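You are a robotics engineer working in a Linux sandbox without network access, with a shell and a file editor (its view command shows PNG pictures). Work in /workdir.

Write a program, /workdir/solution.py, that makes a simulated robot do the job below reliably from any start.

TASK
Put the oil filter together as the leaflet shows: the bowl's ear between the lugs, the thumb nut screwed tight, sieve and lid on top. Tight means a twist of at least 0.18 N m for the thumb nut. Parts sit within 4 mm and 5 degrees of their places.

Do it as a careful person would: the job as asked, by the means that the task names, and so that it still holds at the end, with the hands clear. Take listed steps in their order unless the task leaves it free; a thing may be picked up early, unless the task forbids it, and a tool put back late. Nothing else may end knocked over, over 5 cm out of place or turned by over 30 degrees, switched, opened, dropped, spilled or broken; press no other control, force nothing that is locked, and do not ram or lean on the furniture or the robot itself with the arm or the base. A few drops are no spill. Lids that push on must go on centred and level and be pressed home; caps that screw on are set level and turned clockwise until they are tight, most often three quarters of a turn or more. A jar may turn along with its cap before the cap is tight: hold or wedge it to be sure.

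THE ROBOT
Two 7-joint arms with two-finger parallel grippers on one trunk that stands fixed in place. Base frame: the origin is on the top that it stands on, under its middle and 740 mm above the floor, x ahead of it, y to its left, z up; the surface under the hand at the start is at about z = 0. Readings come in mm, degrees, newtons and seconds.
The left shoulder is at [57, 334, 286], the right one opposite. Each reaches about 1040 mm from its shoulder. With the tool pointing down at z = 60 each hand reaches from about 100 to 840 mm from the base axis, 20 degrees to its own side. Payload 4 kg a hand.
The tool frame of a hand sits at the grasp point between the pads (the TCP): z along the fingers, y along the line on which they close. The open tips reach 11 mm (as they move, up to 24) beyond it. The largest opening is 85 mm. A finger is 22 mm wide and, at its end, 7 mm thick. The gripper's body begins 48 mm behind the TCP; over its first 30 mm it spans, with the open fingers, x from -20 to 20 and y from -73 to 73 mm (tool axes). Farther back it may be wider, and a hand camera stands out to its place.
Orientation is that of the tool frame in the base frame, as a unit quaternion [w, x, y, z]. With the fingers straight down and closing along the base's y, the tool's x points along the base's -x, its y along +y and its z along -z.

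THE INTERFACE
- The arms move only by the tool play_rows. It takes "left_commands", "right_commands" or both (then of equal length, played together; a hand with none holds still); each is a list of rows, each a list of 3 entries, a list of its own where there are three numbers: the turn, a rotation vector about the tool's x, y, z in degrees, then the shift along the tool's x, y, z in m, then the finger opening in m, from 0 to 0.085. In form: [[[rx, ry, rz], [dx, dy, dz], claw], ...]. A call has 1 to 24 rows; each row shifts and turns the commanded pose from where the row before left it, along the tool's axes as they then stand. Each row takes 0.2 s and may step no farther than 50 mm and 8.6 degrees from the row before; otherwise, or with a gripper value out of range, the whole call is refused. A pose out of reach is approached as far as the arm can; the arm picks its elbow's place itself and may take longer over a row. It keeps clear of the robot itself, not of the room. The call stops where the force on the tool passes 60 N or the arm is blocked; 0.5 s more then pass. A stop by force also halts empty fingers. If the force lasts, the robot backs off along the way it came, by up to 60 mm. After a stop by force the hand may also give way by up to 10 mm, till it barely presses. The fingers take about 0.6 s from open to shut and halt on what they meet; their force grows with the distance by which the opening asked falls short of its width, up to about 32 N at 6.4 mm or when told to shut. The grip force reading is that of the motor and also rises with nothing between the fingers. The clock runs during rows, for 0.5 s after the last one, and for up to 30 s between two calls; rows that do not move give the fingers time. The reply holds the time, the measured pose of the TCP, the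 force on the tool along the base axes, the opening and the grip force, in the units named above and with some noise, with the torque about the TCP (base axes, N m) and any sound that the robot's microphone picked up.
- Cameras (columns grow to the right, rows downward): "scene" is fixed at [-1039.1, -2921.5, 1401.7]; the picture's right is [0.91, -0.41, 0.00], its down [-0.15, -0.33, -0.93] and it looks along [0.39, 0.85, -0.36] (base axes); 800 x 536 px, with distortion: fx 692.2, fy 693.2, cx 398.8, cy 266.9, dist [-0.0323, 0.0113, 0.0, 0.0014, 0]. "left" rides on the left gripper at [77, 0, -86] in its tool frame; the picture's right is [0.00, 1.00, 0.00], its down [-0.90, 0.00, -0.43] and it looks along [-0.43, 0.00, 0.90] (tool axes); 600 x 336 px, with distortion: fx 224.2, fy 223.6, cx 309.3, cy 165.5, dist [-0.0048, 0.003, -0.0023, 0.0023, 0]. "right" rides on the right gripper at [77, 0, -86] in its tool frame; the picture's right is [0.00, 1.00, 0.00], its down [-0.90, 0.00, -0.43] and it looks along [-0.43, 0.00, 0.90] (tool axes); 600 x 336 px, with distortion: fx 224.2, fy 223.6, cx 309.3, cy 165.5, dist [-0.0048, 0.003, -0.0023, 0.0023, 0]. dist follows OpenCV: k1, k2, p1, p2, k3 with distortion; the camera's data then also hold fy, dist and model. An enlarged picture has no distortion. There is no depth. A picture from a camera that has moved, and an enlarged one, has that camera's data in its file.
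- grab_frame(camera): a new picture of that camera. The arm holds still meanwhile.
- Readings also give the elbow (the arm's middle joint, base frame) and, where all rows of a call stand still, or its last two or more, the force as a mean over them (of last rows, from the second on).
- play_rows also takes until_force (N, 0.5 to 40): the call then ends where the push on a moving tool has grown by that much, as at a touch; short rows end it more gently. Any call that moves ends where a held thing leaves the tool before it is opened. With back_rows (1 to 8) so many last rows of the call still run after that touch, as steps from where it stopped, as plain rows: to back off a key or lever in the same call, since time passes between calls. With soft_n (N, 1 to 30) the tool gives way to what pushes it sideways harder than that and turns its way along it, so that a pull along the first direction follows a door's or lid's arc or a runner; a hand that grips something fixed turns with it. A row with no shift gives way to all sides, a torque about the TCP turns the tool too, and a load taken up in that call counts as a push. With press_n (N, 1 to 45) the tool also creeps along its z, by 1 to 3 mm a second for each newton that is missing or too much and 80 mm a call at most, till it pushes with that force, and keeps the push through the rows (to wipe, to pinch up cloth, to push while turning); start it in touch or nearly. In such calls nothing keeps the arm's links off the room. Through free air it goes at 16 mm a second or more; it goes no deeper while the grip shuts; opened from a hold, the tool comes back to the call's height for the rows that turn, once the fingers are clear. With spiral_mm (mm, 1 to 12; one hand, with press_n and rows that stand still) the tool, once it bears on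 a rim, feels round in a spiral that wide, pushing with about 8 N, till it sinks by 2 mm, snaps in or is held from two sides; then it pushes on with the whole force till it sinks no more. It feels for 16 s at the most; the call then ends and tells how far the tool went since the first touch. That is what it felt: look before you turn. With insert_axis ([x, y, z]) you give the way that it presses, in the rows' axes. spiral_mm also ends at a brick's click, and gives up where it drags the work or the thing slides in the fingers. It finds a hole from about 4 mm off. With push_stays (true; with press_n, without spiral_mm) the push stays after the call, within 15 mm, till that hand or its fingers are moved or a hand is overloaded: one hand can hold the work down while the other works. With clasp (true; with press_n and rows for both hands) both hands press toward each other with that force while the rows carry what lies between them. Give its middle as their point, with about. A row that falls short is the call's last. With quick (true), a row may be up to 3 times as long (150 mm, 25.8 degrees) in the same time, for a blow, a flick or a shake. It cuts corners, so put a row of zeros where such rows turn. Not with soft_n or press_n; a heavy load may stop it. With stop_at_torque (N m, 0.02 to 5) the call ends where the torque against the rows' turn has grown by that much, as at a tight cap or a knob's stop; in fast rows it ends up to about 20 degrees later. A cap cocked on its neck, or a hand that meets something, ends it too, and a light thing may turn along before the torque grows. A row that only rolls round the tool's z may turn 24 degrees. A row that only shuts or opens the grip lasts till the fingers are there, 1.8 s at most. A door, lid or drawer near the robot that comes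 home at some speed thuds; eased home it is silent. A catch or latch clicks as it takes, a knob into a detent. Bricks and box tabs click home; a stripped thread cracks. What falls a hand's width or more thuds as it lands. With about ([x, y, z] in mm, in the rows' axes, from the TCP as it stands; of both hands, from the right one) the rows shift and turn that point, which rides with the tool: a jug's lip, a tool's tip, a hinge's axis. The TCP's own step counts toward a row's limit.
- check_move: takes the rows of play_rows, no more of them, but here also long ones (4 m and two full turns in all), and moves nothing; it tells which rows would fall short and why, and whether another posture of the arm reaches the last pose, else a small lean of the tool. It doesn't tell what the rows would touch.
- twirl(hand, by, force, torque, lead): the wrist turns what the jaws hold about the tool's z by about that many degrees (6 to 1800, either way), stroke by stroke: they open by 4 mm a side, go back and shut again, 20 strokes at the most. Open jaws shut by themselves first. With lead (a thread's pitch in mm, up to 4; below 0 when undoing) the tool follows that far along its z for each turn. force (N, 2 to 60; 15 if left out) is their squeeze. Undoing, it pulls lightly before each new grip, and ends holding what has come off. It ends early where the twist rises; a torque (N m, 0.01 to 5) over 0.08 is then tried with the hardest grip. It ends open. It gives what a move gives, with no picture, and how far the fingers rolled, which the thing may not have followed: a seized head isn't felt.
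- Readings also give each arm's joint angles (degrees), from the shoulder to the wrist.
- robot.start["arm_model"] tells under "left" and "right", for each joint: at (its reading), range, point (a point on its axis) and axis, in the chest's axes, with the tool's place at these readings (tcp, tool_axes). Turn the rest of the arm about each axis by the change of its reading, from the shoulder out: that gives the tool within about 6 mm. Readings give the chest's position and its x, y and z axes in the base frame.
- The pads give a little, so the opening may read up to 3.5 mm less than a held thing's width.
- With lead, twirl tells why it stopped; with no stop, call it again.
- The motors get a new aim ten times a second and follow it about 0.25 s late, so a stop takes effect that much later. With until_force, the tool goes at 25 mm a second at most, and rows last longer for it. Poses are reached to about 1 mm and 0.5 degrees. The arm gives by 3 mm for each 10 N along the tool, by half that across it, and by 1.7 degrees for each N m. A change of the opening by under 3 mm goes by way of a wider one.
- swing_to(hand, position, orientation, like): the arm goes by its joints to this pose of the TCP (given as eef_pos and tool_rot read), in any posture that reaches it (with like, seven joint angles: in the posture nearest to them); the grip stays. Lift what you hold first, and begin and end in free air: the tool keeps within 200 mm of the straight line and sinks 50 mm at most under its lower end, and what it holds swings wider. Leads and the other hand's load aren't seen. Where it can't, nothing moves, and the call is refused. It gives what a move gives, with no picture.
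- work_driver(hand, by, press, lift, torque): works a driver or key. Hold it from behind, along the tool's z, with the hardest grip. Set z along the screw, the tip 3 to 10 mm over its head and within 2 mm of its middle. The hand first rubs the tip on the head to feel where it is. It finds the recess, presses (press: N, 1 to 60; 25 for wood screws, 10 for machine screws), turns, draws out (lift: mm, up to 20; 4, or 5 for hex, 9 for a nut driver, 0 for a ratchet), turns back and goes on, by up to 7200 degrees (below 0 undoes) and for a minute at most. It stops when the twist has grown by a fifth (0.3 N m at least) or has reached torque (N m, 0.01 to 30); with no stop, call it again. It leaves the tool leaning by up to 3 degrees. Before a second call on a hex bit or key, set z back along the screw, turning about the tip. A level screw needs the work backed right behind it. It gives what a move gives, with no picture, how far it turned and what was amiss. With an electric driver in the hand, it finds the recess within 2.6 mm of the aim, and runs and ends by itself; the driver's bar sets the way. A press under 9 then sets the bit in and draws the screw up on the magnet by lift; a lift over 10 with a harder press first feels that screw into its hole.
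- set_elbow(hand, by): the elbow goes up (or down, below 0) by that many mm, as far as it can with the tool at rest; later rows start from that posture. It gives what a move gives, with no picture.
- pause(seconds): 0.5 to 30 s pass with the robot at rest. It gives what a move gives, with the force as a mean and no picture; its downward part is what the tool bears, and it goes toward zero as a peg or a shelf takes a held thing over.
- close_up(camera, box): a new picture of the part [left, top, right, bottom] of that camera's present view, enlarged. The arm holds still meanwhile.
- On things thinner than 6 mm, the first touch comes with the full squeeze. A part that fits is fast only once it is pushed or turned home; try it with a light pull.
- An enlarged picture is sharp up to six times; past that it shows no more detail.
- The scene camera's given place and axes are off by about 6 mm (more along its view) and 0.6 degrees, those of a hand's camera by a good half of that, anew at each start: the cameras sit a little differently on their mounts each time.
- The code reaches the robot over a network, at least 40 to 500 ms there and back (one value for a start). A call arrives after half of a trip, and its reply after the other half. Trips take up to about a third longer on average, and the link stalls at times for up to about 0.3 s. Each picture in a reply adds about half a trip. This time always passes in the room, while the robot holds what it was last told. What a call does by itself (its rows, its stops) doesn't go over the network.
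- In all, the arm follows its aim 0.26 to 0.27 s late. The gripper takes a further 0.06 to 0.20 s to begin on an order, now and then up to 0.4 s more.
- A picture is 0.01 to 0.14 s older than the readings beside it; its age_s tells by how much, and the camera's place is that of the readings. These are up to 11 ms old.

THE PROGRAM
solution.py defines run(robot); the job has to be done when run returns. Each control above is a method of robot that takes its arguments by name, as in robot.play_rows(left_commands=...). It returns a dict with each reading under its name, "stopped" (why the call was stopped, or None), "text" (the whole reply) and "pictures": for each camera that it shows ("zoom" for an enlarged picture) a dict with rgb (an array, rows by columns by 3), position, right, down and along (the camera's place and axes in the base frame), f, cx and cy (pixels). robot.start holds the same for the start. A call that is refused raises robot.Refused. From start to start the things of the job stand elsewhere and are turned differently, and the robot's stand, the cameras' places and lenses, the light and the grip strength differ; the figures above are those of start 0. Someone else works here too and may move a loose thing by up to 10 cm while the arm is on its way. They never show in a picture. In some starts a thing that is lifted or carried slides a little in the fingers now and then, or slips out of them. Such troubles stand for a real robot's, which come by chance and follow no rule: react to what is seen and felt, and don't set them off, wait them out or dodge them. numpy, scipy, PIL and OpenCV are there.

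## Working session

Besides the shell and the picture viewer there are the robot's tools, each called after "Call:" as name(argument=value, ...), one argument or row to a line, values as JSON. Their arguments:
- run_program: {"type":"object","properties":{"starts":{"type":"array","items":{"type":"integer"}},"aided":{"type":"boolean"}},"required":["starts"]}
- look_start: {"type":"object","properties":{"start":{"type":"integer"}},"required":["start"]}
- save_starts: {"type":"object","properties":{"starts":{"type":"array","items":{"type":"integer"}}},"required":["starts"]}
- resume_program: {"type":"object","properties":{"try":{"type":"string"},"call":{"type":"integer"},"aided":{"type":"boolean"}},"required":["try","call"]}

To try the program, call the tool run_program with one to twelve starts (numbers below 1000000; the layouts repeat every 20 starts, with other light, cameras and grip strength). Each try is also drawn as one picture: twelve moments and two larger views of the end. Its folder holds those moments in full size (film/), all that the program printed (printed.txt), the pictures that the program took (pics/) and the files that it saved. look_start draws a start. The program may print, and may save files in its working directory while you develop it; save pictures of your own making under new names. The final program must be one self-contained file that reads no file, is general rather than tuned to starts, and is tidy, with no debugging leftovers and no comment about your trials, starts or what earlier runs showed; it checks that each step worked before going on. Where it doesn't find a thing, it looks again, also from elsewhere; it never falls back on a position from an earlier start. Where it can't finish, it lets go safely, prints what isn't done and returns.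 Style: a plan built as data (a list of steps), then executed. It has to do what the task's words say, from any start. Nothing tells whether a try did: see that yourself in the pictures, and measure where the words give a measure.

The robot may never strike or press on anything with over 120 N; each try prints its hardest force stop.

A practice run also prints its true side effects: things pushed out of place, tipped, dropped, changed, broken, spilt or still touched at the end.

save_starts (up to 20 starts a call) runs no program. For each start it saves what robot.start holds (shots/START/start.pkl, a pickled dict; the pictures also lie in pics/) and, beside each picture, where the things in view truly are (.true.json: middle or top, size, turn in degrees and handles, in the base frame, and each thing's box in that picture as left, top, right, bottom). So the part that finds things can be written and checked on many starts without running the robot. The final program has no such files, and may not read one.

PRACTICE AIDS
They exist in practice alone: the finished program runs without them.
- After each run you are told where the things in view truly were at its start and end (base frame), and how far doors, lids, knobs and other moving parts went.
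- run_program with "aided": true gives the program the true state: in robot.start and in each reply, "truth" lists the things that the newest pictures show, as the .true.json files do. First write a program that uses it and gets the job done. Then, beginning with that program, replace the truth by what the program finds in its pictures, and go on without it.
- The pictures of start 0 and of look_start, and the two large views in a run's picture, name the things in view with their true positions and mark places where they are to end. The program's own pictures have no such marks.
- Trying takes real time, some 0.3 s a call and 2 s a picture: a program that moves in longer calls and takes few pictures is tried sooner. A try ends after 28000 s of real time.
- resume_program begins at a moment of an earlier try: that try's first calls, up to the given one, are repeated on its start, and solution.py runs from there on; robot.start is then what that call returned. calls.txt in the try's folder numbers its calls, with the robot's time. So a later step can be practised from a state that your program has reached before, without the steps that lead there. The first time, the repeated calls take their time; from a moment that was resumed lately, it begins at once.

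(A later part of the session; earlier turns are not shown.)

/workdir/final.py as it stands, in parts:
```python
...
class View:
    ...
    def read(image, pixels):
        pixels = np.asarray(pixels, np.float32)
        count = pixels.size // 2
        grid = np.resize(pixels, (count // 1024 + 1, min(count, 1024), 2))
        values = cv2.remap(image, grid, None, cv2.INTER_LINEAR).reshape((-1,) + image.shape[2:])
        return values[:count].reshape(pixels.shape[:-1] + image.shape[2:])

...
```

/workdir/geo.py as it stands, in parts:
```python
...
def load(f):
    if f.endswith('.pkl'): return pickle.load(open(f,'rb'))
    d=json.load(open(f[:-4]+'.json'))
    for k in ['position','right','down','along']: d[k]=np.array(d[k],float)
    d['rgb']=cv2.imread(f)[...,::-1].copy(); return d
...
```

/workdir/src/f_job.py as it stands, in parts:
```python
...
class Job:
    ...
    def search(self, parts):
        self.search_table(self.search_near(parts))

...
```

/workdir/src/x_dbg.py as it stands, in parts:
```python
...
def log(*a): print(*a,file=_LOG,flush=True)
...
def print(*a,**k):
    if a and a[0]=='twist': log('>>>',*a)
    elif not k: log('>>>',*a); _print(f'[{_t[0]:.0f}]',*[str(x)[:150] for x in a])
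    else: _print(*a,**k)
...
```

View /workdir/runs/031_start199/film.png

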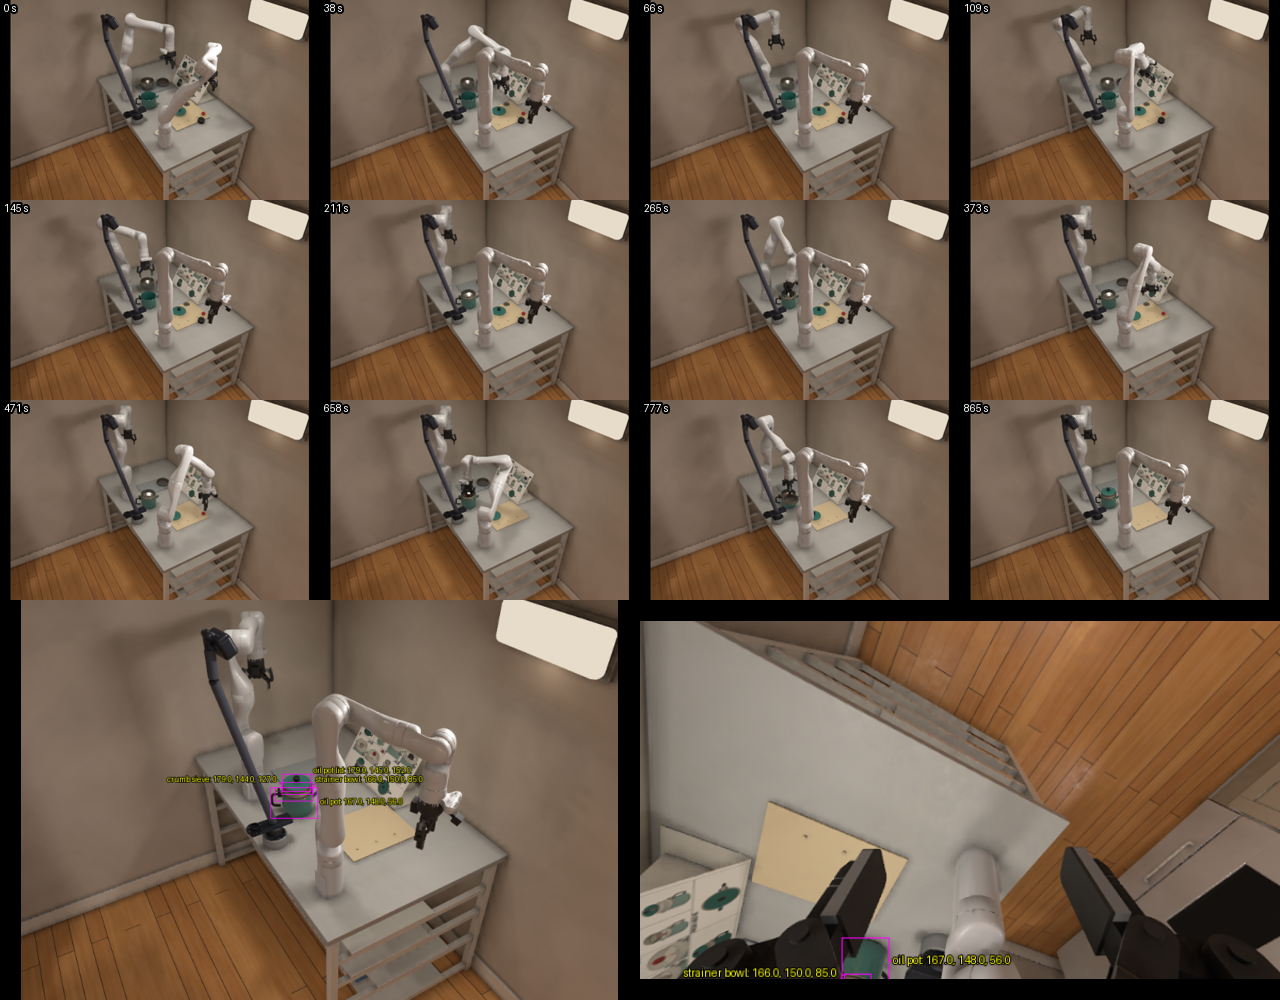

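```bash
cd /workdir && sed -n 680,800p runs/031_start199/log.txt | grep -v "miss \|close_up" | cut -c1-230
```

```text
plan_grasp crumb sieve 
   -> left [434.66 418.59  47.18] roll 2 lean 0 0.4s
  #308 l play 7  t=694.5 [434.1 419.6 101.6] roll 2 lean 0.2 w 84.8 F [ 0.  -1.4 -0.4] T [-0.02  0.01  0.03] J [ -8  27   8 115  -6  38   5] dE 15  
      fit crumb sieve [448.96 364.47   7.31] tilt 0.3 spin -0.00 sup 0.82 seen 0.91 
      fit crumb sieve [448.9  364.41   7.26] tilt 0.0 spin 0.00 sup 0.81 seen 0.90 
  #310 l play 1  t=697.7 [433.8 419.5 102.1] roll 2 lean 0.1 w 14.9 F [ 0.3 -0.5 -0.6] T [ 0.    0.01 -0.03] J [ -7  27   8 115  -6  38   5] dE 18  
  #311 l play 1  t=698.5 [433.6 419.2  68.3] roll 2 lean 0.2 w 14.9 F [0.6 0.  0.1] T [0.03 0.01 0.01] J [ -8  31   8 117  -7  32   6] dE 15  
  #312 l play 11 {'until_force': 5.0} t=701.3 [434.5 417.4  46.8] roll 2 lean 0.3 w 14.9 F [ 0.1 -0.5  1. ] T [ 0.01  0.01 -0.01] J [ -9  34   6 118  -8  28   6] dE 13  
  #313 l play 1  t=702.5 [435.3 416.7  46.8] roll 2 lean 0.6 w 4.1 F [-0.1  0.9  1.5] T [0.01 0.05 0.  ] J [ -8  34   7 118  -8  28   6] dE 15  
  #314 l play 3  t=703.7 [435.  416.9  67.3] roll 2 lean 0.5 w 4.1 F [ 0.6  0.8 -1. ] T [ 0.03 -0.01 -0.01] J [ -8  31   7 118  -7  31   5] dE 14  
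      fit crumb sieve [449.48 363.51  27.64] tilt 0.4 spin -0.14 sup 0.80 seen 0.56 
place crumb sieve
sight_base crumb sieve 
  #316 l play 24  t=710.5 [ 97.2 126.3 186.9] roll -1 lean 0.7 w 4.1 F [-0.1 -0.4 -1. ] T [ 0.09  0.   -0.01] J [ 42  -4 -34 135  -4  48   7] dE 18  
      fit crumb sieve [ 43.14 116.81 148.39] tilt 0.3 spin -80.41 sup 0.88 seen 0.56 
      fit strainer bowl [177.15 138.3   42.82] tilt 0.3 spin 164.84 sup 0.69 seen 0.86 
      fit strainer bowl [176.76 138.09  43.02] tilt 0.0 spin 164.84 sup 0.69 seen 0.86 
line_up crumb sieve 
  #319 l play 12  t=716.6 [226.  165.8 190. ] roll -15 lean 0.3 w 4.1 F [-0.3 -0.1 -1. ] T [ 0.03 -0.03  0.02] J [ 25   0 -19 131   0  49  16] dE 4  
  #320 l play 5 {'until_force': 5.0} t=718.2 [224.1 165.  168.7] roll -15 lean 0.8 w 4.1 F [ 0.4  0.1 -0.3] T [ 0.04 -0.01 -0.01] J [ 25   3 -19 134   0  43  16] dE 12  
      fit crumb sieve [175.82 138.28 130.39] tilt 0.3 spin -60.55 sup 0.93 seen 0.55 
  #322 l play 1  t=720.2 [224.7 165.  168.8] roll -15 lean 0.8 w 4.1 F [-1.2  0.6 -0.4] T [ 0.04 -0.03  0.  ] J [ 25   3 -19 134   0  44  15] dE 9  
insert crumb sieve 
  #323 l play 14 {'until_force': 5.0} t=723.0 [224.5 164.6 156.2] roll -15 lean 2.0 w 4.7 F [1.6 1.  2.3] T [-0.15  0.13 -0.03] J [ 25   5 -19 135   0  40  17] dE 16 STOP stopped in row 11 (left hand): the force on the tool change
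  #324 l play 3 {'press_n': 8, 'spiral_mm': 3.5} t=738.0 [231.7 168.5 152.9] roll -21 lean 1.2 w 3.8 F [-2.9  2.9  7.3] T [-0.02 -0.01 -0.01] J [ 24   6 -19 135   1  40  20] dE 18  
        text ["left joints allow a turn about the tool's z of: [260.0, -200.0]", 'the left tool went since the first touch: [7.2, 3.7, -1.3]']
   -> insert True
  #325 l play 1  t=739.4 [231.7 168.3 153. ] roll -20 lean 1.2 w 10.7 F [ 0.  -0.7 -0.8] T [0.02 0.02 0.03] J [ 24   6 -19 135   1  40  20] dE 18  
  #326 l play 3  t=740.6 [234.3 167.1 195.4] roll -21 lean 1.2 w 10.7 F [-0.2  0.9 -0.3] T [-0.03  0.01  0.  ] J [ 22   0 -19 130  -1  50  24] dE 4  
sits crumb sieve
study crumb sieve
  #327 l play 1  t=742.1 [233.8 167.3 195.1] roll -21 lean 1.2 w 85.0 F [-0.5  0.4 -0.3] T [ 0.03 -0.01 -0.01] J [ 22   0 -19 130  -2  50  24] dE 4  
  #328 l play 13  t=745.3 [189.6 186.6 311.7] roll -56 lean 15.1 w 85.0 F [ 0.4  0.9 -1.6] T [ 0.   -0.03 -0.01] J [ 17 -20  -4 123 -17  76  87] dE 11  
      fit crumb sieve [180.69 143.48 113.43] tilt 0.7 spin 164.84 sup 0.79 seen 1.00 
      fit crumb sieve [180.72 143.54 113.49] tilt 0.0 spin 164.84 sup 0.78 seen 1.00 
   -> sits False
>>> set the sieve on the bowl: the crumb sieve isn't in its place
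let_go
  #330 l play 1  t=747.6 [190.  186.4 311.8] roll -56 lean 15.1 w 85.0 F [-0.2  0.4  0.3] T [ 0.02 -0.04  0.  ] J [ 17 -20  -4 123 -17  76  87] dE 10  
recover crumb sieve
  #331 l play 9  t=750.1 [202.7 186.7 389.4] roll -72 lean 14.5 w 85.0 F [0.3 0.6 0.5] T [ 0.01 -0.01 -0.01] J [ 19 -17  -2 107 -15  92  96] dE 2  
  #332 l grab_frame
      fit crumb sieve [180.45 143.78 113.97] tilt 0.3 spin 164.84 sup 0.72 seen 1.00 
      fit crumb sieve [180.47 143.8  114.04] tilt 0.0 spin 164.84 sup 0.71 seen 1.00 
   -> recover False
pick crumb sieve
hover crumb sieve
study crumb sieve
  #334 l play 9  t=755.6 [210.2 180.4 309.9] roll -87 lean 15.1 w 85.0 F [ 0.3 -0.6 -0.2] T [ 0.    0.05 -0.02] J [ 21 -10  -2 117 -15  79 113] dE 4  
      fit crumb sieve [180.47 144.08 113.52] tilt 0.5 spin 164.84 sup 0.84 seen 1.00 
      fit crumb sieve [180.5  144.1  113.58] tilt 0.0 spin 164.84 sup 0.84 seen 1.00 
plan_grasp crumb sieve 
   -> left [229.17 172.2  153.28] roll -17 lean 0 0.6s
  #336 l play 16  t=761.9 [229.5 171.1 210.4] roll -17 lean 0.1 w 85.0 F [-0.4  0.   0.3] T [ 0.   -0.04 -0.01] J [ 28  -3 -14 129  -1  54  19] dE 2  
      fit crumb sieve [181.18 144.15 113.35] tilt 0.3 spin 164.84 sup 0.90 seen 0.90 
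      fit crumb sieve [181.03 144.2  113.17] tilt 0.0 spin 164.84 sup 0.88 seen 0.90 
  #338 l play 1  t=765.7 [230.3 171.1 211. ] roll -17 lean 0.1 w 14.6 F [-0.3 -0.4  0. ] T [-0.01  0.04  0.02] J [ 28  -3 -14 129  -1  54  19] dE 3  
  #339 l play 2  t=766.7 [229.  171.8 173.6] roll -17 lean 0.1 w 14.6 F [ 0.7 -0.6 -0.5] T [ 0.03 -0.02 -0.02] J [ 29   2 -14 134   0  45  17] dE 7  
  #340 l play 11 {'until_force': 5.0} t=769.5 [230.8 173.5 151. ] roll -17 lean 0.1 w 14.6 F [ 0.3  0.6 -0.3] T [ 0.02 -0.03 -0.02] J [ 29   5 -14 136   2  39  15] dE 14  
  #341 l play 1  t=770.7 [229.1 173.3 152.5] roll -17 lean 0.3 w 3.9 F [-5.2 -0.5  5.9] T [0.   0.08 0.  ] J [ 29   5 -14 136   2  39  16] dE 14  
  #342 l play 3  t=771.9 [231.6 173.5 171. ] roll -17 lean 0.0 w 3.9 F [ 1.1 -0.1  0. ] T [ 0.   -0.04  0.01] J [ 28   2 -14 134   1  44  17] dE 7  
      fit crumb sieve [183.57 145.65 132.65] tilt 0.3 spin 164.78 sup 0.90 seen 0.56 
place crumb sieve
sight_base crumb sieve 
  #344 l play 13  t=776.2 [149.1  61.9 185.2] roll 51 lean 0.3 w 3.9 F [ 0.9  0.4 -1. ] T [0.02 0.   0.  ] J [ 55   7 -18 125   3  48 -54] dE 22  
      fit crumb sieve [130.32   9.96 146.06] tilt 0.3 spin -20.36 sup 0.93 seen 0.55 
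      fit strainer bowl [179.32 144.47  42.56] tilt 0.4 spin 164.84 sup 0.74 seen 0.89 
      fit strainer bowl [179.02 144.18  42.77] tilt 0.0 spin 164.84 sup 0.74 seen 0.89 
line_up crumb sieve 
  #347 l play 13  t=782.4 [225.4 171.8 188.1] roll -16 lean 0.4 w 3.9 F [-1.1 -0.5 -0.7] T [ 0.04 -0.01 -0.05] J [ 32   0 -11 132   0  49  17] dE 6  
  #348 l play 4 {'until_force': 5.0} t=783.8 [228.2 171.3 169.3] roll -17 lean 0.7 w 3.9 F [-0.4  0.5 -1.7] T [ 0.03 -0.02 -0.02] J [ 32   2 -11 134   0  44  18] dE 11  
      fit crumb sieve [180.16 143.93 131.58] tilt 0.3 spin -60.37 sup 0.90 seen 0.55 
  #350 l play 1  t=785.8 [227.4 172.2 168.5] roll -17 lean 0.7 w 3.9 F [ 0.1 -0.2 -0.3] T [ 0.   -0.07  0.  ] J [ 32   2 -11 134   0  44  18] dE 11  
insert crumb sieve 
  #351 l play 14 {'until_force': 5.0} t=789.0 [228.1 172.  152.5] roll -17 lean 0.6 w 3.9 F [-0.8 -0.6  0.7] T [ 0.03 -0.05  0.02] J [ 32   5 -11 136   1  40  16] dE 15 STOP stopped in row 14 (left hand): the force on the tool cha
   -> insert True
  #352 l play 1  t=790.2 [228.2 171.9 152.6] roll -17 lean 1.1 w 10.8 F [0.  0.1 1.5] T [ 0.02  0.   -0.01] J [ 32   5 -11 135   1  40  16] dE 13  
  #353 l play 3  t=791.4 [228.1 171.5 197.5] roll -17 lean 0.9 w 10.8 F [-0.3  0.1 -0.2] T [ 0.    0.04 -0.03] J [ 31  -1 -11 130  -1  52  18] dE 4  
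sits crumb sieve
study crumb sieve
  #354 l play 1  t=792.9 [227.6 172.  197.3] roll -17 lean 1.1 w 85.2 F [ 0.1 -0.6 -0.5] T [-0.03 -0.05  0.  ] J [ 31  -1 -11 130  -1  52  18] dE 4  
  #355 l play 13  t=796.1 [187.8 192.1 310.6] roll -55 lean 15.1 w 85.2 F [-0.8 -0.4  1.1] T [-0.01  0.    0.02] J [ 26 -21   2 124 -14  75  82] dE 15  
      fit crumb sieve [179.53 143.34 113.4 ] tilt 0.7 spin 164.84 sup 0.83 seen 1.00 
      fit crumb sieve [179.56 143.41 113.48] tilt 0.0 spin 164.84 sup 0.82 seen 1.00 
```

```bash
cd /workdir && cat start0/pics/000_scene.json | head -c 1500; echo; ls shots | head -30; ls shots/0/pics; python3 -c "
import json;d=json.load(open('shots/0/pics/000_right.true.json'));print(json.dumps(d)[:3000])"; grep -n "fit oil pot \|spin oil pot\|fit strainer" runs/031_start199/log.txt | cut -c1-150
```

```text
{"position": [-1039.1, -2921.5, 1401.7], "right": [0.9099, -0.4148, 0.0], "down": [-0.1509, -0.331, -0.9315], "along": [0.3864, 0.8476, -0.3637], "f": 692.2, "cx": 398.8, "cy": 266.9, "fy": 693.2, "dist": [-0.0323, 0.0113, 0.0, 0.0014, 0], "model": "radial", "age_s": 0.015}
0
1
10
11
12
13
14
15
16
17
18
19
2
3
4
5
6
7
8
9
000_left.json
000_left.png
000_left.true.json
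000_right.json
000_right.png
000_right.true.json
000_scene.json
000_scene.png
000_scene.true.json
{"time_s": 0.0, "things": [{"name": "oil pot", "centre": [373.0, 264.0, 56.0], "size": [209.0, 134.0, 112.0], "yaw": 169.0, "tilt": 0, "foot_top_z": [0.0, 112.0], "box": [448, -12, 593, 124]}, {"name": "strainer bowl", "centre": [288.0, 480.0, 49.0], "size": [161.0, 131.0, 82.0], "yaw": 31.0, "tilt": 0, "foot_top_z": [8.0, 90.0], "box": [623, -13, 632, 10]}, {"name": "felt disc", "centre": [244.0, -224.0, 4.0], "size": [57.0, 54.0, 8.0], "yaw": -48.0, "tilt": 0, "foot_top_z": [0.0, 8.0]}, {"name": "charcoal cartridge", "centre": [154.0, 59.0, 11.0], "size": [55.0, 52.0, 22.0], "yaw": -141.0, "tilt": 0, "foot_top_z": [0.0, 22.0]}, {"name": "pressure plate", "centre": [467.0, 36.0, 15.0], "size": [57.0, 54.0, 13.0], "yaw": 74.0, "tilt": 0, "foot_top_z": [8.0, 21.0], "box": [340, 94, 370, 124]}, {"name": "crumb sieve", "centre": [442.0, 470.0, 21.0], "size": [127.0, 124.0, 26.0], "yaw": -91.0, "tilt": 0, "foot_top_z": [8.0, 34.0], "box": [553, 58, 630, 131]}, {"name": "oil pot lid", "centre": [345.0, 24.0, 27.0], "size": [120.0, 120.0, 37.0], "yaw": -90.0, "tilt": 0, "foot_top_z": [8.0, 45.0], "box": [320, -6, 392, 76]}, {"name": "thumb nut", "centre": [508.0, -118.0, 17.0], "size": [32.0, 32.0, 18.0], "yaw": -70.0, "tilt": 0, "foot_top_z": [8.0, 26.0], "box": [269, 123, 286, 140]}, {"name": "oil filter leaflet", "centre": [630.0, 234.0, 133.0], "size": [420.0, 193.0, 265.0], "yaw": -90.0, "tilt": 0, "foot_top_z": [0.0, 265.0], "box": [340, 140, 629, 313]}, {"name": "grey prep board", "centre": [354.0, 472.0, 4.0], "size": [200.0, 320.0, 8.0], "yaw": -91.0, "tilt": 0, "foot_top_z": [0.0, 8.0], "box": [515, -13, 632, 134]}, {"name": "beige prep board", "centre": [365.0, -31.0, 7.0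], "size": [260.0, 320.0, 14.0], "yaw": -90.0, "tilt": 0, "foot_top_z": [0.0, 14.0], "box": [243, -10, 406, 138]}]}
11:      fit oil pot lid [341.04 -77.52  15.54] tilt 0.4 spin 0.00 sup 0.90 seen 1.00 
12:      fit oil pot lid [341.11 -77.58  15.85] tilt 0.0 spin -0.00 sup 0.89 seen 1.00 
19:      fit oil pot lid [343.56 -71.89   3.04] tilt 0.2 spin 0.00 sup 0.90 seen 1.00 
25:      fit oil pot lid [341.25 -77.36   1.85] tilt 0.3 spin -0.00 sup 0.92 seen 1.00 
29:      fit oil pot lid [342.38 -78.71   1.92] tilt 0.3 spin 0.00 sup 0.90 seen 1.00 
33:      fit oil pot lid [344.04 -81.45   3.63] tilt 0.5 spin 0.00 sup 0.97 seen 1.00 
37:      fit oil pot lid [346.79 -80.79   2.93] tilt 0.5 spin -0.00 sup 0.88 seen 1.00 
41:      fit oil pot lid [350.51 -75.96   2.66] tilt 0.2 spin 0.00 sup 0.93 seen 1.00 
43:      fit oil pot lid [345.73 -75.87   7.39] tilt 0.1 spin -0.00 sup 0.92 seen 1.00 
44:      fit oil pot lid [345.73 -75.88   7.37] tilt 0.0 spin -0.00 sup 0.92 seen 1.00 
51:      fit oil pot lid [345.83 -75.82  15.99] tilt 0.4 spin -0.00 sup 0.91 seen 1.00 
55:      fit oil pot lid [344.51 -75.92  16.86] tilt 0.5 spin 0.00 sup 0.90 seen 1.00 
59:      fit oil pot lid [346.62 -74.93  16.04] tilt 0.6 spin 0.00 sup 0.88 seen 1.00 
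63:      fit oil pot lid [343.89 -79.17  15.82] tilt 0.3 spin 0.00 sup 0.92 seen 1.00 
67:      fit oil pot lid [345.47 -75.78  15.01] tilt 0.1 spin -0.00 sup 0.90 seen 1.00 
71:      fit oil pot lid [345.98 -76.65  16.26] tilt 0.7 spin 0.00 sup 0.90 seen 1.00 
73:      fit oil pot lid [345.64 -76.45   7.94] tilt 0.1 spin -0.00 sup 0.90 seen 1.00 
74:      fit oil pot lid [345.64 -76.45   7.96] tilt 0.0 spin -0.00 sup 0.90 seen 1.00 
82:      fit strainer bowl [453.66 308.61 -11.16] tilt 1.6 spin 0.00 sup 0.41 seen 0.99 
84:      fit strainer bowl [294.36 332.96  -2.83] tilt 5.5 spin 0.05 sup 0.50 seen 0.68 
102:      fit oil pot [176.25 136.83  -0.88] tilt 0.2 spin 0.00 sup 0.77 seen 0.88 
103:      fit oil pot [175.8  137.34  -1.28] tilt 0.0 spin -0.00 sup 0.77 seen 0.88 
105:      fit strainer bowl [290.99 334.61  -4.33] tilt 5.4 spin 0.04 sup 0.49 seen 0.71 
117:      fit strainer bowl [284.82 370.55   6.72] tilt 0.6 spin -0.00 sup 0.86 seen 0.72 
118:      fit strainer bowl [283.89 370.5    6.07] tilt 0.0 spin 0.00 sup 0.80 seen 0.72 
124:      fit oil pot [175.85 139.09  -0.17] tilt 1.0 spin -0.00 sup 0.80 seen 1.00 
125:      fit oil pot [175.5  137.68  -0.16] tilt 0.0 spin -0.00 sup 0.76 seen 1.00 
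126:      spin oil pot 164.14
135:      fit strainer bowl [283.39 370.74   6.98] tilt 0.3 spin 0.00 sup 0.80 seen 1.00 
136:      fit strainer bowl [283.46 370.43   7.05] tilt 0.0 spin 0.00 sup 0.80 seen 1.00 
145:      fit strainer bowl [283.37 370.68   7.38] tilt 0.3 spin 29.78 sup 0.80 seen 1.00 
146:      fit strainer bowl [283.27 370.31   7.22] tilt 0.0 spin 29.78 sup 0.78 seen 1.00 
157:      fit strainer bowl [282.39 370.41  27.91] tilt 0.4 spin 29.59 sup 0.72 seen 0.42 
165:      fit strainer bowl [265.41  35.98 134.44] tilt 0.2 spin 163.76 sup 0.70 seen 0.41 
168:      fit oil pot [174.15 139.9   -2.34] tilt 0.7 spin 164.14 sup 0.65 seen 0.74 
169:      fit oil pot [175.32 138.13  -1.2 ] tilt 0.0 spin 164.14 sup 0.70 seen 0.73 
170:      spin oil pot None
177:      fit strainer bowl [175.37 135.75  60.24] tilt 0.3 spin 163.87 sup 0.70 seen 0.40 
193:      fit strainer bowl [174.08 138.08  42.96] tilt 0.7 spin 164.14 sup 0.76 seen 1.00 
194:      fit strainer bowl [174.39 137.39  43.07] tilt 0.0 spin 164.14 sup 0.75 seen 1.00 
237:      fit strainer bowl [174.67 137.49  43.3 ] tilt 0.5 spin 164.84 sup 0.74 seen 0.61 
238:      fit strainer bowl [173.96 137.53  43.11] tilt 0.0 spin 164.84 sup 0.71 seen 0.61 
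245:      fit strainer bowl [174.29 137.64  43.33] tilt 0.5 spin 164.84 sup 0.69 seen 0.52 
246:      fit strainer bowl [173.77 137.45  43.19] tilt 0.0 spin 164.84 sup 0.67 seen 0.53 
264:      fit strainer bowl [174.61 138.35  43.08] tilt 0.4 spin 164.84 sup 0.82 seen 1.00 
265:      fit strainer bowl [174.28 138.08  42.96] tilt 0.0 spin 164.84 sup 0.81 seen 1.00 
349:      fit strainer bowl [173.47 137.46  43.56] tilt 0.4 spin 164.84 sup 0.86 seen 0.57 
350:      fit strainer bowl [173.65 136.93  43.48] tilt 0.0 spin 164.84 sup 0.85 seen 0.57 
359:      fit strainer bowl [173.8  137.22  43.52] tilt 0.3 spin 164.84 sup 0.83 seen 0.65 
360:      fit strainer bowl [173.95 136.93  43.43] tilt 0.0 spin 164.84 sup 0.78 seen 0.65 
378:      fit strainer bowl [173.85 137.49  43.75] tilt 0.1 spin 164.84 sup 0.82 seen 1.00 
379:      fit strainer bowl [173.88 137.33  43.67] tilt 0.0 spin 164.84 sup 0.81 seen 1.00 
463:      fit strainer bowl [173.93 137.59  43.47] tilt 0.3 spin 164.84 sup 0.85 seen 0.68 
464:      fit strainer bowl [173.87 137.22  43.37] tilt 0.0 spin 164.84 sup 0.84 seen 0.68 
471:      fit strainer bowl [173.87 137.5   43.74] tilt 0.3 spin 164.84 sup 0.81 seen 0.58 
472:      fit strainer bowl [173.79 137.08  43.63] tilt 0.0 spin 164.84 sup 0.77 seen 0.59 
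489:      fit strainer bowl [173.89 138.62  43.89] tilt 1.0 spin 164.84 sup 0.76 seen 0.99 
490:      fit strainer bowl [174.01 137.31  43.34] tilt 0.0 spin 164.84 sup 0.68 seen 1.00 
526:      fit strainer bowl [173.71 137.35  43.83] tilt 0.4 spin 164.84 sup 0.69 seen 0.72 
527:      fit strainer bowl [174.33 137.49  43.7 ] tilt 0.0 spin 164.84 sup 0.68 seen 0.73 
536:      fit strainer bowl [173.93 137.5   43.73] tilt 0.2 spin 164.84 sup 0.64 seen 0.65 
537:      fit strainer bowl [174.28 137.51  43.64] tilt 0.0 spin 164.84 sup 0.63 seen 0.65 
561:      fit strainer bowl [176.56 138.53  43.44] tilt 0.1 spin 164.84 sup 0.81 seen 1.00 
562:      fit strainer bowl [176.46 138.67  43.34] tilt 0.0 spin 164.84 sup 0.80 seen 1.00 
568:      fit strainer bowl [176.04 138.58  43.49] tilt 0.6 spin 164.84 sup 0.75 seen 1.00 
569:      fit strainer bowl [176.68 138.27  43.64] tilt 0.0 spin 164.84 sup 0.74 seen 1.00 
575:      fit strainer bowl [176.83 138.28  43.49] tilt 0.1 spin 164.84 sup 0.69 seen 0.81 
576:      fit strainer bowl [176.92 138.28  43.46] tilt 0.0 spin 164.84 sup 0.69 seen 0.81 
704:      fit strainer bowl [177.15 138.3   42.82] tilt 0.3 spin 164.84 sup 0.69 seen 0.86 
705:      fit strainer bowl [176.76 138.09  43.02] tilt 0.0 spin 164.84 sup 0.69 seen 0.86 
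776:      fit strainer bowl [179.32 144.47  42.56] tilt 0.4 spin 164.84 sup 0.74 seen 0.89 
777:      fit strainer bowl [179.02 144.18  42.77] tilt 0.0 spin 164.84 sup 0.74 seen 0.89 
812:      fit oil pot lid [333.21 -63.98   6.34] tilt 7.7 spin -0.12 sup 0.14 seen 1.00 
818:      fit oil pot lid [ 276.42 -105.16    7.78] tilt 0.0 spin -0.00 sup 0.90 seen 1.00 
819:      fit oil pot lid [ 276.41 -105.16    7.75] tilt 0.0 spin -0.00 sup 0.90 seen 1.00 
823:      fit oil pot lid [ 276.27 -104.86    8.  ] tilt 0.2 spin -0.00 sup 0.96 seen 1.00 
824:      fit oil pot lid [ 276.27 -104.87    8.02] tilt 0.0 spin 0.00 sup 0.97 seen 1.00 
830:      fit oil pot lid [ 275.82 -104.7     7.86] tilt 0.1 spin 0.00 sup 0.90 seen 1.00 
831:      fit oil pot lid [ 275.83 -104.7     7.9 ] tilt 0.0 spin 0.00 sup 0.90 seen 1.00 
841:      fit oil pot lid [ 273.65 -105.     27.38] tilt 0.2 spin -0.10 sup 0.80 seen 0.75 
847:      fit oil pot lid [310.33 110.18 160.36] tilt 0.2 spin 74.64 sup 0.87 seen 0.74 
857:      fit oil pot lid [179.19 141.93 140.08] tilt 0.5 spin 74.73 sup 0.84 seen 0.74 
873:      fit oil pot lid [180.08 145.   132.47] tilt 0.3 spin 164.84 sup 0.89 seen 1.00 
874:      fit oil pot lid [180.1  145.   132.46] tilt 0.0 spin 164.84 sup 0.91 seen 1.00 
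```

```bash
cd /workdir && cat > t_off.py <<'E'
import re,glob,sys,numpy as np
np.set_printoptions(suppress=True,precision=1,linewidth=200,sign=' ')
def vec(s): return np.array([float(x) for x in re.search(r'\[([^\]]*)\]',s).group(1).split()])
for part,base in (('strainer bowl','oil pot'),('crumb sieve','strainer bowl'),('oil pot lid','crumb sieve')):
    print(part); A=[]
    for d in sorted(glob.glob('runs/028_*')+glob.glob('runs/031_*')):
        L=open(d+'/log.txt').read().split('\n')
        ins=[i for i,l in enumerate(L) if l.startswith('insert '+part)]
        if not ins: continue
        i=ins[-1]
        isfit=lambda l,n: l.strip().startswith('fit '+n+' [')
        b=[vec(l) for l in L[:i] if isfit(l,base)][-1]
        hi=[k for k in range(i) if isfit(L[k],part)][-1]
        tcp=lambda l: vec(l[l.index(' t=')+3:])
        isplay=lambda l: ' play ' in l and l.startswith('  #')
        t0=tcp([l for l in L[:hi] if isplay(l)][-1]); h=vec(L[hi])
        t1=tcp([l for l in L[:i] if isplay(l)][-1])
        s=[k for k in range(i,len(L)) if L[k].startswith('sits')]
        if not s: continue
        s=s[0]; pl=[l for l in L[i:s] if isplay(l)]
        t2=tcp(pl[-3]); roll=float(re.search(r'roll (\S+)',pl[-3]).group(1)); side=pl[-3].split()[1]
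        post=[vec(l) for l in L[s:] if isfit(l,part)][1]
        r=[(h-b)[:2],(h+t1-t0-b)[:2],(h+t2-t0-b)[:2],(post-b)[:2]]
        A.append(r); print(' ',d[5:],side,f'roll {roll:5.0f}','held',r[0],'lined',r[1],'down',r[2],'after',r[3],'spiral' if any('spiral' in l for l in pl) else '')
    A=np.array(A); print('  mean',A.mean(0).ravel(),'rms',np.sqrt((A**2).sum(2).mean(0)))
E
python3 t_off.py
```

```text
strainer bowl
  028_start163 l roll  -122 held [-1.8  0.2] lined [ 0.6 -0.1] down [-0.3  0.9] after [-0.8  0.3] 
  028_start164 l roll  -125 held [-0.4  0.7] lined [ 0.5 -1.1] down [-0.  -1.1] after [ 0.1  0. ] 
  028_start165 l roll   -82 held [-0.4  0.5] lined [ 0.8 -0.1] down [ 0.9  0. ] after [ 0.7  0.2] 
  028_start166 l roll  -115 held [ 0.2 -0.1] lined [ 0.6  0.9] down [-0.1  2.1] after [-0.3  0.7] 
  028_start167 l roll    23 held [ 0.5 -0.7] lined [ 0.2  0.3] down [-1.2 -0.8] after [ 0.4  0.4] 
  028_start168 l roll   -20 held [-1.7 -0.3] lined [-0.2 -0.1] down [-0.3 -0.5] after [ 0.   0.1] 
  028_start169 l roll   -43 held [-0.1 -0.9] lined [ 0.6  0.4] down [ 0.1  0.1] after [ 0.5 -1.4] 
  028_start170 l roll   138 held [ 0.4 -0.5] lined [ 0.2 -0.5] down [-0.8 -0.6] after [-0.7  0.1] 
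  028_start171 r roll   103 held [-0.1  1.3] lined [ 0.4  0.7] down [ 0.5  1.1] after [ 0.2  0.6] 
  028_start172 l roll   -28 held [ 0.6 -0.6] lined [ 0.8 -0.6] down [ 0.1 -0.3] after [ 0.2  0.1] 
  028_start173 l roll   -69 held [ 0.3  0.8] lined [ 1.4 -0.6] down [ 1.3  0.8] after [-0.2 -0.2] 
  028_start174 l roll  -114 held [ 0.2 -0.1] lined [-0.1  0.4] down [-0.3  0.1] after [-0.5 -0.7] 
  031_start194 l roll  -113 held [-0.7 -0.1] lined [-2.1  0.3] down [-2.6  0.8] after [-2.8  0.8] 
  031_start195 l roll    45 held [ 0.4  2. ] lined [ 0.1 -0.2] down [-1.1 -1.2] after [ 0.1  0.5] 
  031_start196 l roll  -121 held [-1.6  1. ] lined [-1.5  1.2] down [-0.2  0.5] after [-0.8 -0.7] 
  031_start197 l roll  -122 held [-1.3 -0.7] lined [-0.5 -0.4] down [-0.6 -0.9] after [ 0.3 -0.7] 
  031_start198 l roll  -122 held [-0.7 -0.9] lined [ 0. -2.] down [ 1.6 -0.7] after [-0.4 -0.9] 
  031_start199 l roll   -88 held [ 0.1 -2.4] lined [ 1.2 -1.6] down [ 0.2 -1.4] after [-0.9 -0.7] 
  031_start200 l roll  -121 held [ 0.3 -0. ] lined [ 1.9  1.1] down [ 1.2  0.3] after [-0.8 -1. ] 
  031_start201 l roll    24 held [ 0.2  0.1] lined [ 0.2  0.6] down [ 1.3  0.6] after [ 1.5  0.9] 
  031_start202 l roll   -43 held [-0.5 -0.1] lined [-1.9  0.3] down [-0.2 -0.2] after [-0.3 -1.1] 
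  031_start203 l roll  -125 held [-2.9  2. ] lined [-3.4  1.2] down [-4.3  1.2] after [-3.7  1.4] 
  031_start204 l roll  -126 held [-1.  -0.7] lined [-0.2  0.6] down [-0.1  1.1] after [ 0.8  1.1] 
  031_start205 l roll   -79 held [-1.5 -0. ] lined [-3.  -0.2] down [-2.7  0.7] after [-2.8 -0.7] 
  mean [-0.5  0.  -0.1  0.  -0.3  0.1 -0.4 -0. ] rms [ 1.4  1.5  1.6  1.5]
crumb sieve
  028_start163 l roll    -5 held [ 0.5  1.2] lined [-0.7  0.3] down [-0.3  0.2] after [ 0.  -1.8] 
  028_start164 l roll     1 held [ 0.8  0.3] lined [ 0.1 -0.7] down [-0.1 -0.9] after [-0.1 -1.6] 
  028_start165 l roll     1 held [-1.  -1.1] lined [ 0.7 -0.5] down [-0.4 -1. ] after [ 0.2 -0.7] 
  028_start166 l roll    18 held [-0.7  1.4] lined [ 0.5 -0.2] down [-2.4  1.2] after [-1.   0.4] 
  028_start167 l roll    -6 held [ 0.  -0.2] lined [-0.3 -0.2] down [ 0.1 -0.6] after [ 0.3 -0.3] 
  028_start168 l roll   -70 held [ 0.4 -1.2] lined [-1.4 -0.7] down [-0.6 -1.1] after [ 0.5 -0.3] 
  028_start169 l roll    30 held [ 0.7 -0.3] lined [ 0.6 -0.2] down [ 0.3 -0. ] after [ 1.3 -0.9] 
  028_start170 l roll    -7 held [ 1.4 -0. ] lined [ 0.4  0.4] down [ 0.6  0.7] after [ 1.2 -0.4] 
  028_start171 l roll   -35 held [ 1.  -0.4] lined [-0.3  0.4] down [-0.9 -0.4] after [ 0.8 -0.4] 
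  028_start172 l roll    -1 held [-0.5 -0.5] lined [ 0.5  0. ] down [-0.4 -0.7] after [-0.3 -0.8] 
  028_start173 l roll    -1 held [-0.1 -0.8] lined [-0.4 -0.8] down [ 0.1 -0.3] after [ 1.3 -1.2] 
  028_start174 l roll     2 held [ 0.7 -0.3] lined [ 0.   0.6] down [-0.6  0.7] after [ 0.   0.2] 
  031_start194 l roll     2 held [-0.3 -0.6] lined [ 0.5 -0.2] down [ 0.5 -0.6] after [ 1.6 -1.2] 
  031_start195 l roll    -5 held [ 1.2  0.2] lined [-0.4  1. ] down [ 1.6  1.3] after [ 1.7 -2.4] 
  031_start196 l roll     1 held [ 1.   0.5] lined [ 1.1  1.3] down [-0.  -0.4] after [ 0.6 -1.4] 
  031_start197 l roll    -2 held [ 0.7 -1. ] lined [-1.1  0.9] down [-0.4  1.6] after [ 0.5  1.3] 
  031_start198 l roll   -26 held [-0.4  1.2] lined [-0.2  0.5] down [-0.2  1.1] after [ 0.2  0.2] 
  031_start199 l roll   -17 held [ 1.1 -0.2] lined [ 0.3  0.6] down [ 1.   0.4] after [ 0.5 -0.8] 
  031_start200 l roll     6 held [ 1.6 -0.1] lined [ 0.1 -0.3] down [ 2.1 -1. ] after [ 3.4 -1. ] 
  031_start201 l roll     0 held [ 2.  -0.6] lined [ 0.7  0.3] down [ 0.6  0.6] after [ 1.7 -0.1] 
  031_start202 l roll    25 held [ 0.4 -0.9] lined [-1.2 -0.4] down [ 0.5  0.7] after [ 1.2  0.4] 
  031_start203 l roll    -6 held [-0.7 -0.1] lined [ 0.1 -1.6] down [-0.7 -0.6] after [ 0.  -0.6] 
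  031_start204 l roll     1 held [-0.4 -0.3] lined [-0.3  0.2] down [-0.1  1.2] after [ 0.4  0.2] 
  031_start205 l roll     2 held [ 0.1 -0.4] lined [ 0.6  0. ] down [ 0.9  0. ] after [ 1.2 -0.6] 
  mean [ 0.4 -0.2 -0.   0.   0.   0.1  0.7 -0.6] rms [ 1.1  0.9  1.2  1.5]
oil pot lid
  028_start163 r roll    10 held [ 1.2  0.4] lined [ 1.3  0.8] down [-1.3  0.2] after [-1.1  0.8] 
  028_start164 l roll     5 held [ 0.1 -0.5] lined [-0.6  1.1] down [-0.9  0.5] after [ 0.4  0.3] 
  028_start165 l roll    -4 held [ 0.1  0.7] lined [ 0.4 -0.1] down [-0.2  2. ] after [ 0.6  0.9] 
  028_start166 l roll     4 held [-0.7  0.5] lined [-0.8 -0.4] down [ 0.7 -1.4] after [ 1.7 -1.4] 
  028_start167 r roll     6 held [ 0.1  0.2] lined [-0.1  0.7] down [ 0.2 -0.1] after [ 0.8 -0.4] 
  028_start168 l roll    -3 held [ 0.2 -0.6] lined [-0.1 -0.3] down [ 0.2  1.4] after [-1.1  2.3] 
  028_start169 l roll     2 held [-0.4  1.1] lined [ 0.5  0.8] down [ 0.2 -0.9] after [ 1.8 -1.4] 
  028_start170 l roll     5 held [-0.   0.9] lined [ 0.1  0.3] down [ 0.4 -0.4] after [ 1.2  0. ] 
  028_start171 r roll    -3 held [ 0.   0.3] lined [-0.3  0.3] down [-0.4  1.1] after [-0.3  1.4] 
  028_start172 r roll    -5 held [ 0.7 -0. ] lined [-0.1 -0.7] down [-0.9 -0.1] after [-0.7  0.6] 
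  028_start173 l roll     8 held [-0.6 -0.6] lined [-0.9  0.3] down [-0.8  0.3] after [ 0.6 -0.1] 
  028_start174 l roll    12 held [-0.6  0.1] lined [ 0.5  0.3] down [ 1.3  1.1] after [ 2. -0.] 
  031_start194 l roll    13 held [ 1.3  0.2] lined [ 0.9 -0.2] down [-0.6 -0.1] after [-0.3 -0.8] 
  031_start195 l roll    -0 held [-0.4  0.8] lined [-0.9  0.6] down [-0.7  0.4] after [ 0.8 -0.5] 
  031_start196 l roll     6 held [ 0.2 -0.8] lined [-0.7 -0.6] down [-0.9 -1.3] after [ 0.8 -0.1] 
  031_start197 l roll     2 held [ 1.   0.7] lined [-0.   1.3] down [-0.1  0.9] after [-0.1  1.8] 
  031_start198 r roll    -3 held [ 1.2 -1.2] lined [ 1.3 -1.5] down [ 1.9  0.2] after [-0.2  2.5] 
  031_start199 r roll    -1 held [ 0.1 -1.3] lined [-0.2  0.4] down [ 0.5  1.8] after [ 1.   1.7] 
  031_start200 l roll     1 held [ 0.  -0.5] lined [ 0.8 -0.2] down [ 0.9 -0.1] after [ 1.9 -0.8] 
  031_start201 l roll     5 held [ 0.7  0.1] lined [-0.4 -0.2] down [-0.5 -0.1] after [ 1.6  0.3] 
  031_start202 l roll   -34 held [-0.2 -0.6] lined [-0.4 -0.4] down [ 0.1  0. ] after [ 0.1 -0.3] 
  031_start203 r roll    10 held [ 1.2  0.1] lined [-0.1  0.2] down [ 0.1  0.3] after [ 0.9  0.4] 
  031_start204 l roll     5 held [ 0.2 -1.2] lined [-0.9 -0. ] down [ 0.8  0.1] after [ 1.1 -0.4] 
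  031_start205 l roll    -4 held [-0.2 -0.6] lined [-0.6 -1.4] down [ 0.2  0.7] after [ 0.9  1. ] 
  mean [ 0.2 -0.1 -0.1  0.   0.   0.3  0.6  0.3] rms [ 0.9  0.9  1.2  1.5]
```

```bash
cd /workdir && n=$(grep -n "can't be set" runs/031_start201/log.txt | cut -d: -f1); sed -n $((n-32)),$((n+22))p runs/031_start201/log.txt | grep -v "miss \|close_up" | cut -c1-200
```

```text
      fit strainer bowl [364.44 229.52  43.81] tilt 0.5 spin 2.50 sup 0.95 seen 1.00 
      fit strainer bowl [364.08 229.13  43.78] tilt 0.0 spin 2.50 sup 0.93 seen 1.00 
      spin strainer bowl 1.84
   -> sits True
pick felt disc
hover felt disc
  #86 l play 17  t=215.2 [229.8 600.2 379.5] roll 2 lean 0.1 w 85.3 F [ 0.7 -0.6  0.8] T [0.04 0.01 0.01] J [-17   0  42  93   0  87  -1] dE 3  
study felt disc
  #87 r play 24  t=220.9 [ 180.9 -121.9  172.4] roll 0 lean 0.2 w 85.1 F [0.  0.1 0.5] T [-0.05  0.   -0.04] J [ 59   3  -1 133   0  44   0] dE 7  
  #88 r play 1  t=221.9 [ 182.3 -122.1  159.5] roll 0 lean 0.0 w 85.1 F [-0.6 -0.5 -0.1] T [-0.01  0.01  0.04] J [ 59   5  -1 134   0  41   0] dE 7  
      fit felt disc [ 189.32 -111.7     5.18] tilt 10.9 spin 0.13 sup 1.00 seen 1.00 
plan_grasp felt disc 
   -> right [ 191.58 -111.41   29.17] roll -59 lean 9 0.2s
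  #90 r play 14  t=227.2 [ 190.1 -112.2   79.8] roll -59 lean 9.0 w 85.1 F [ 0.8 -0.6  0.7] T [ 0.   -0.01  0.  ] J [ 60  22  12 135 -21  31 -31] dE 20  
      fit felt disc [ 189.55 -111.66    5.38] tilt 10.4 spin 0.02 sup 0.96 seen 1.00 
  #92 r play 1  t=229.3 [ 190.2 -112.    80. ] roll -59 lean 9.0 w 68.8 F [ 0.1 -0.6 -0.8] T [0.05 0.   0.02] J [ 60  22  12 135 -21  31 -30] dE 21  
  #93 r play 1  t=230.3 [ 191.1 -112.5   46.8] roll -59 lean 9.9 w 67.9 F [-0.1  0.2 -0.1] T [-0.01  0.    0.01] J [ 55  29   7 136 -26  25 -24] dE 14  
  #94 r play 9 {'until_force': 5.0} t=232.9 [ 192.5 -110.6   28.2] roll -59 lean 9.6 w 67.9 F [-0.1 -0.8  0.3] T [-0.01  0.   -0.03] J [ 53  32   4 136 -29  20 -22] dE 3  
  #95 r play 1  t=234.9 [ 192.9 -110.3   28.2] roll -59 lean 9.3 w 56.9 F [ 0.7 -0.2 -0.3] T [-0.02  0.03 -0.01] J [ 53  32   4 137 -29  19 -21] dE 4  
  #96 r play 3  t=236.3 [ 192.1 -110.5   49.2] roll -59 lean 9.3 w 56.9 F [-0.1 -1.1  0.3] T [-0.01  0.02 -0.01] J [ 55  28   7 136 -26  24 -24] dE 12  
      fit felt disc [ 188.89 -109.86   27.47] tilt 13.2 spin 0.06 sup 0.84 seen 0.78 
place felt disc
>>> put the felt disc on the stud: the felt disc can't be set in place as it is held
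let_go
set_down
  #98 r play 6  t=240.6 [ 196.1 -112.3   37.3] roll -59 lean 20.1 w 56.9 F [-0.5  0.8  0.8] T [-0.01  0.01 -0.06] J [ 46  35   5 130 -29  35 -14] dE 13  
  #99 r play 6 {'until_force': 5.0} t=242.4 [ 195.6 -112.    28.7] roll -59 lean 20.0 w 56.9 F [-0.4  0.3  0. ] T [0.02 0.   0.01] J [ 45  36   5 130 -30  33 -14] dE 8 STOP stopped in row 5 (right han
  #100 r play 1  t=243.9 [ 196.5 -112.7   28.6] roll -59 lean 20.0 w 65.3 F [0.  0.4 0.6] T [ 0.01 -0.01  0.03] J [ 45  36   5 130 -30  33 -13] dE 9  
  #101 r play 9  t=246.5 [ 197.4 -112.7  150.7] roll -58 lean 19.9 w 65.3 F [ 0.  -0.5  0.2] T [ 0.    0.   -0.03] J [ 50  18  10 124 -19  56 -27] dE 13  
recover felt disc
  #102 r play 1  t=247.8 [ 197.4 -112.6  150.4] roll -58 lean 20.1 w 85.4 F [ 0.5 -0.2 -0.2] T [ 0.   -0.01  0.  ] J [ 50  18  10 124 -19  56 -27] dE 13  
  #103 r play 11  t=250.8 [ 142.  -123.5  285.2] roll -54 lean 14.9 w 85.4 F [ 0.7 -0.5  0.1] T [0.01 0.02 0.  ] J [ 70 -15 -13 124  12  65 -73] dE 30  
  #104 r grab_frame
examine felt disc 
  #105 r play 16  t=256.1 [179.2 -95.1 145.8] roll -124 lean 0.2 w 85.4 F [ 0.   0.5 -0.3] T [ 0.01 -0.04  0.  ] J [  58   10   -5  132    1   39 -125] dE 12  
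  #107 r play 14  t=260.2 [ 175.2 -115.4  144.1] roll -47 lean 0.5 w 85.4 F [ 0.5  0.6 -0.2] T [-0.01  0.01 -0.02] J [ 48   8 -15 135   4  37 -52] dE 17  
  #109 r play 17  t=265.1 [ 191.  -123.2  142.5] roll 47 lean 0.1 w 85.4 F [ 0.4  0.3 -0.4] T [-0.02  0.01  0.01] J [ 29  10 -32 134   9  38  37] dE 38  
```

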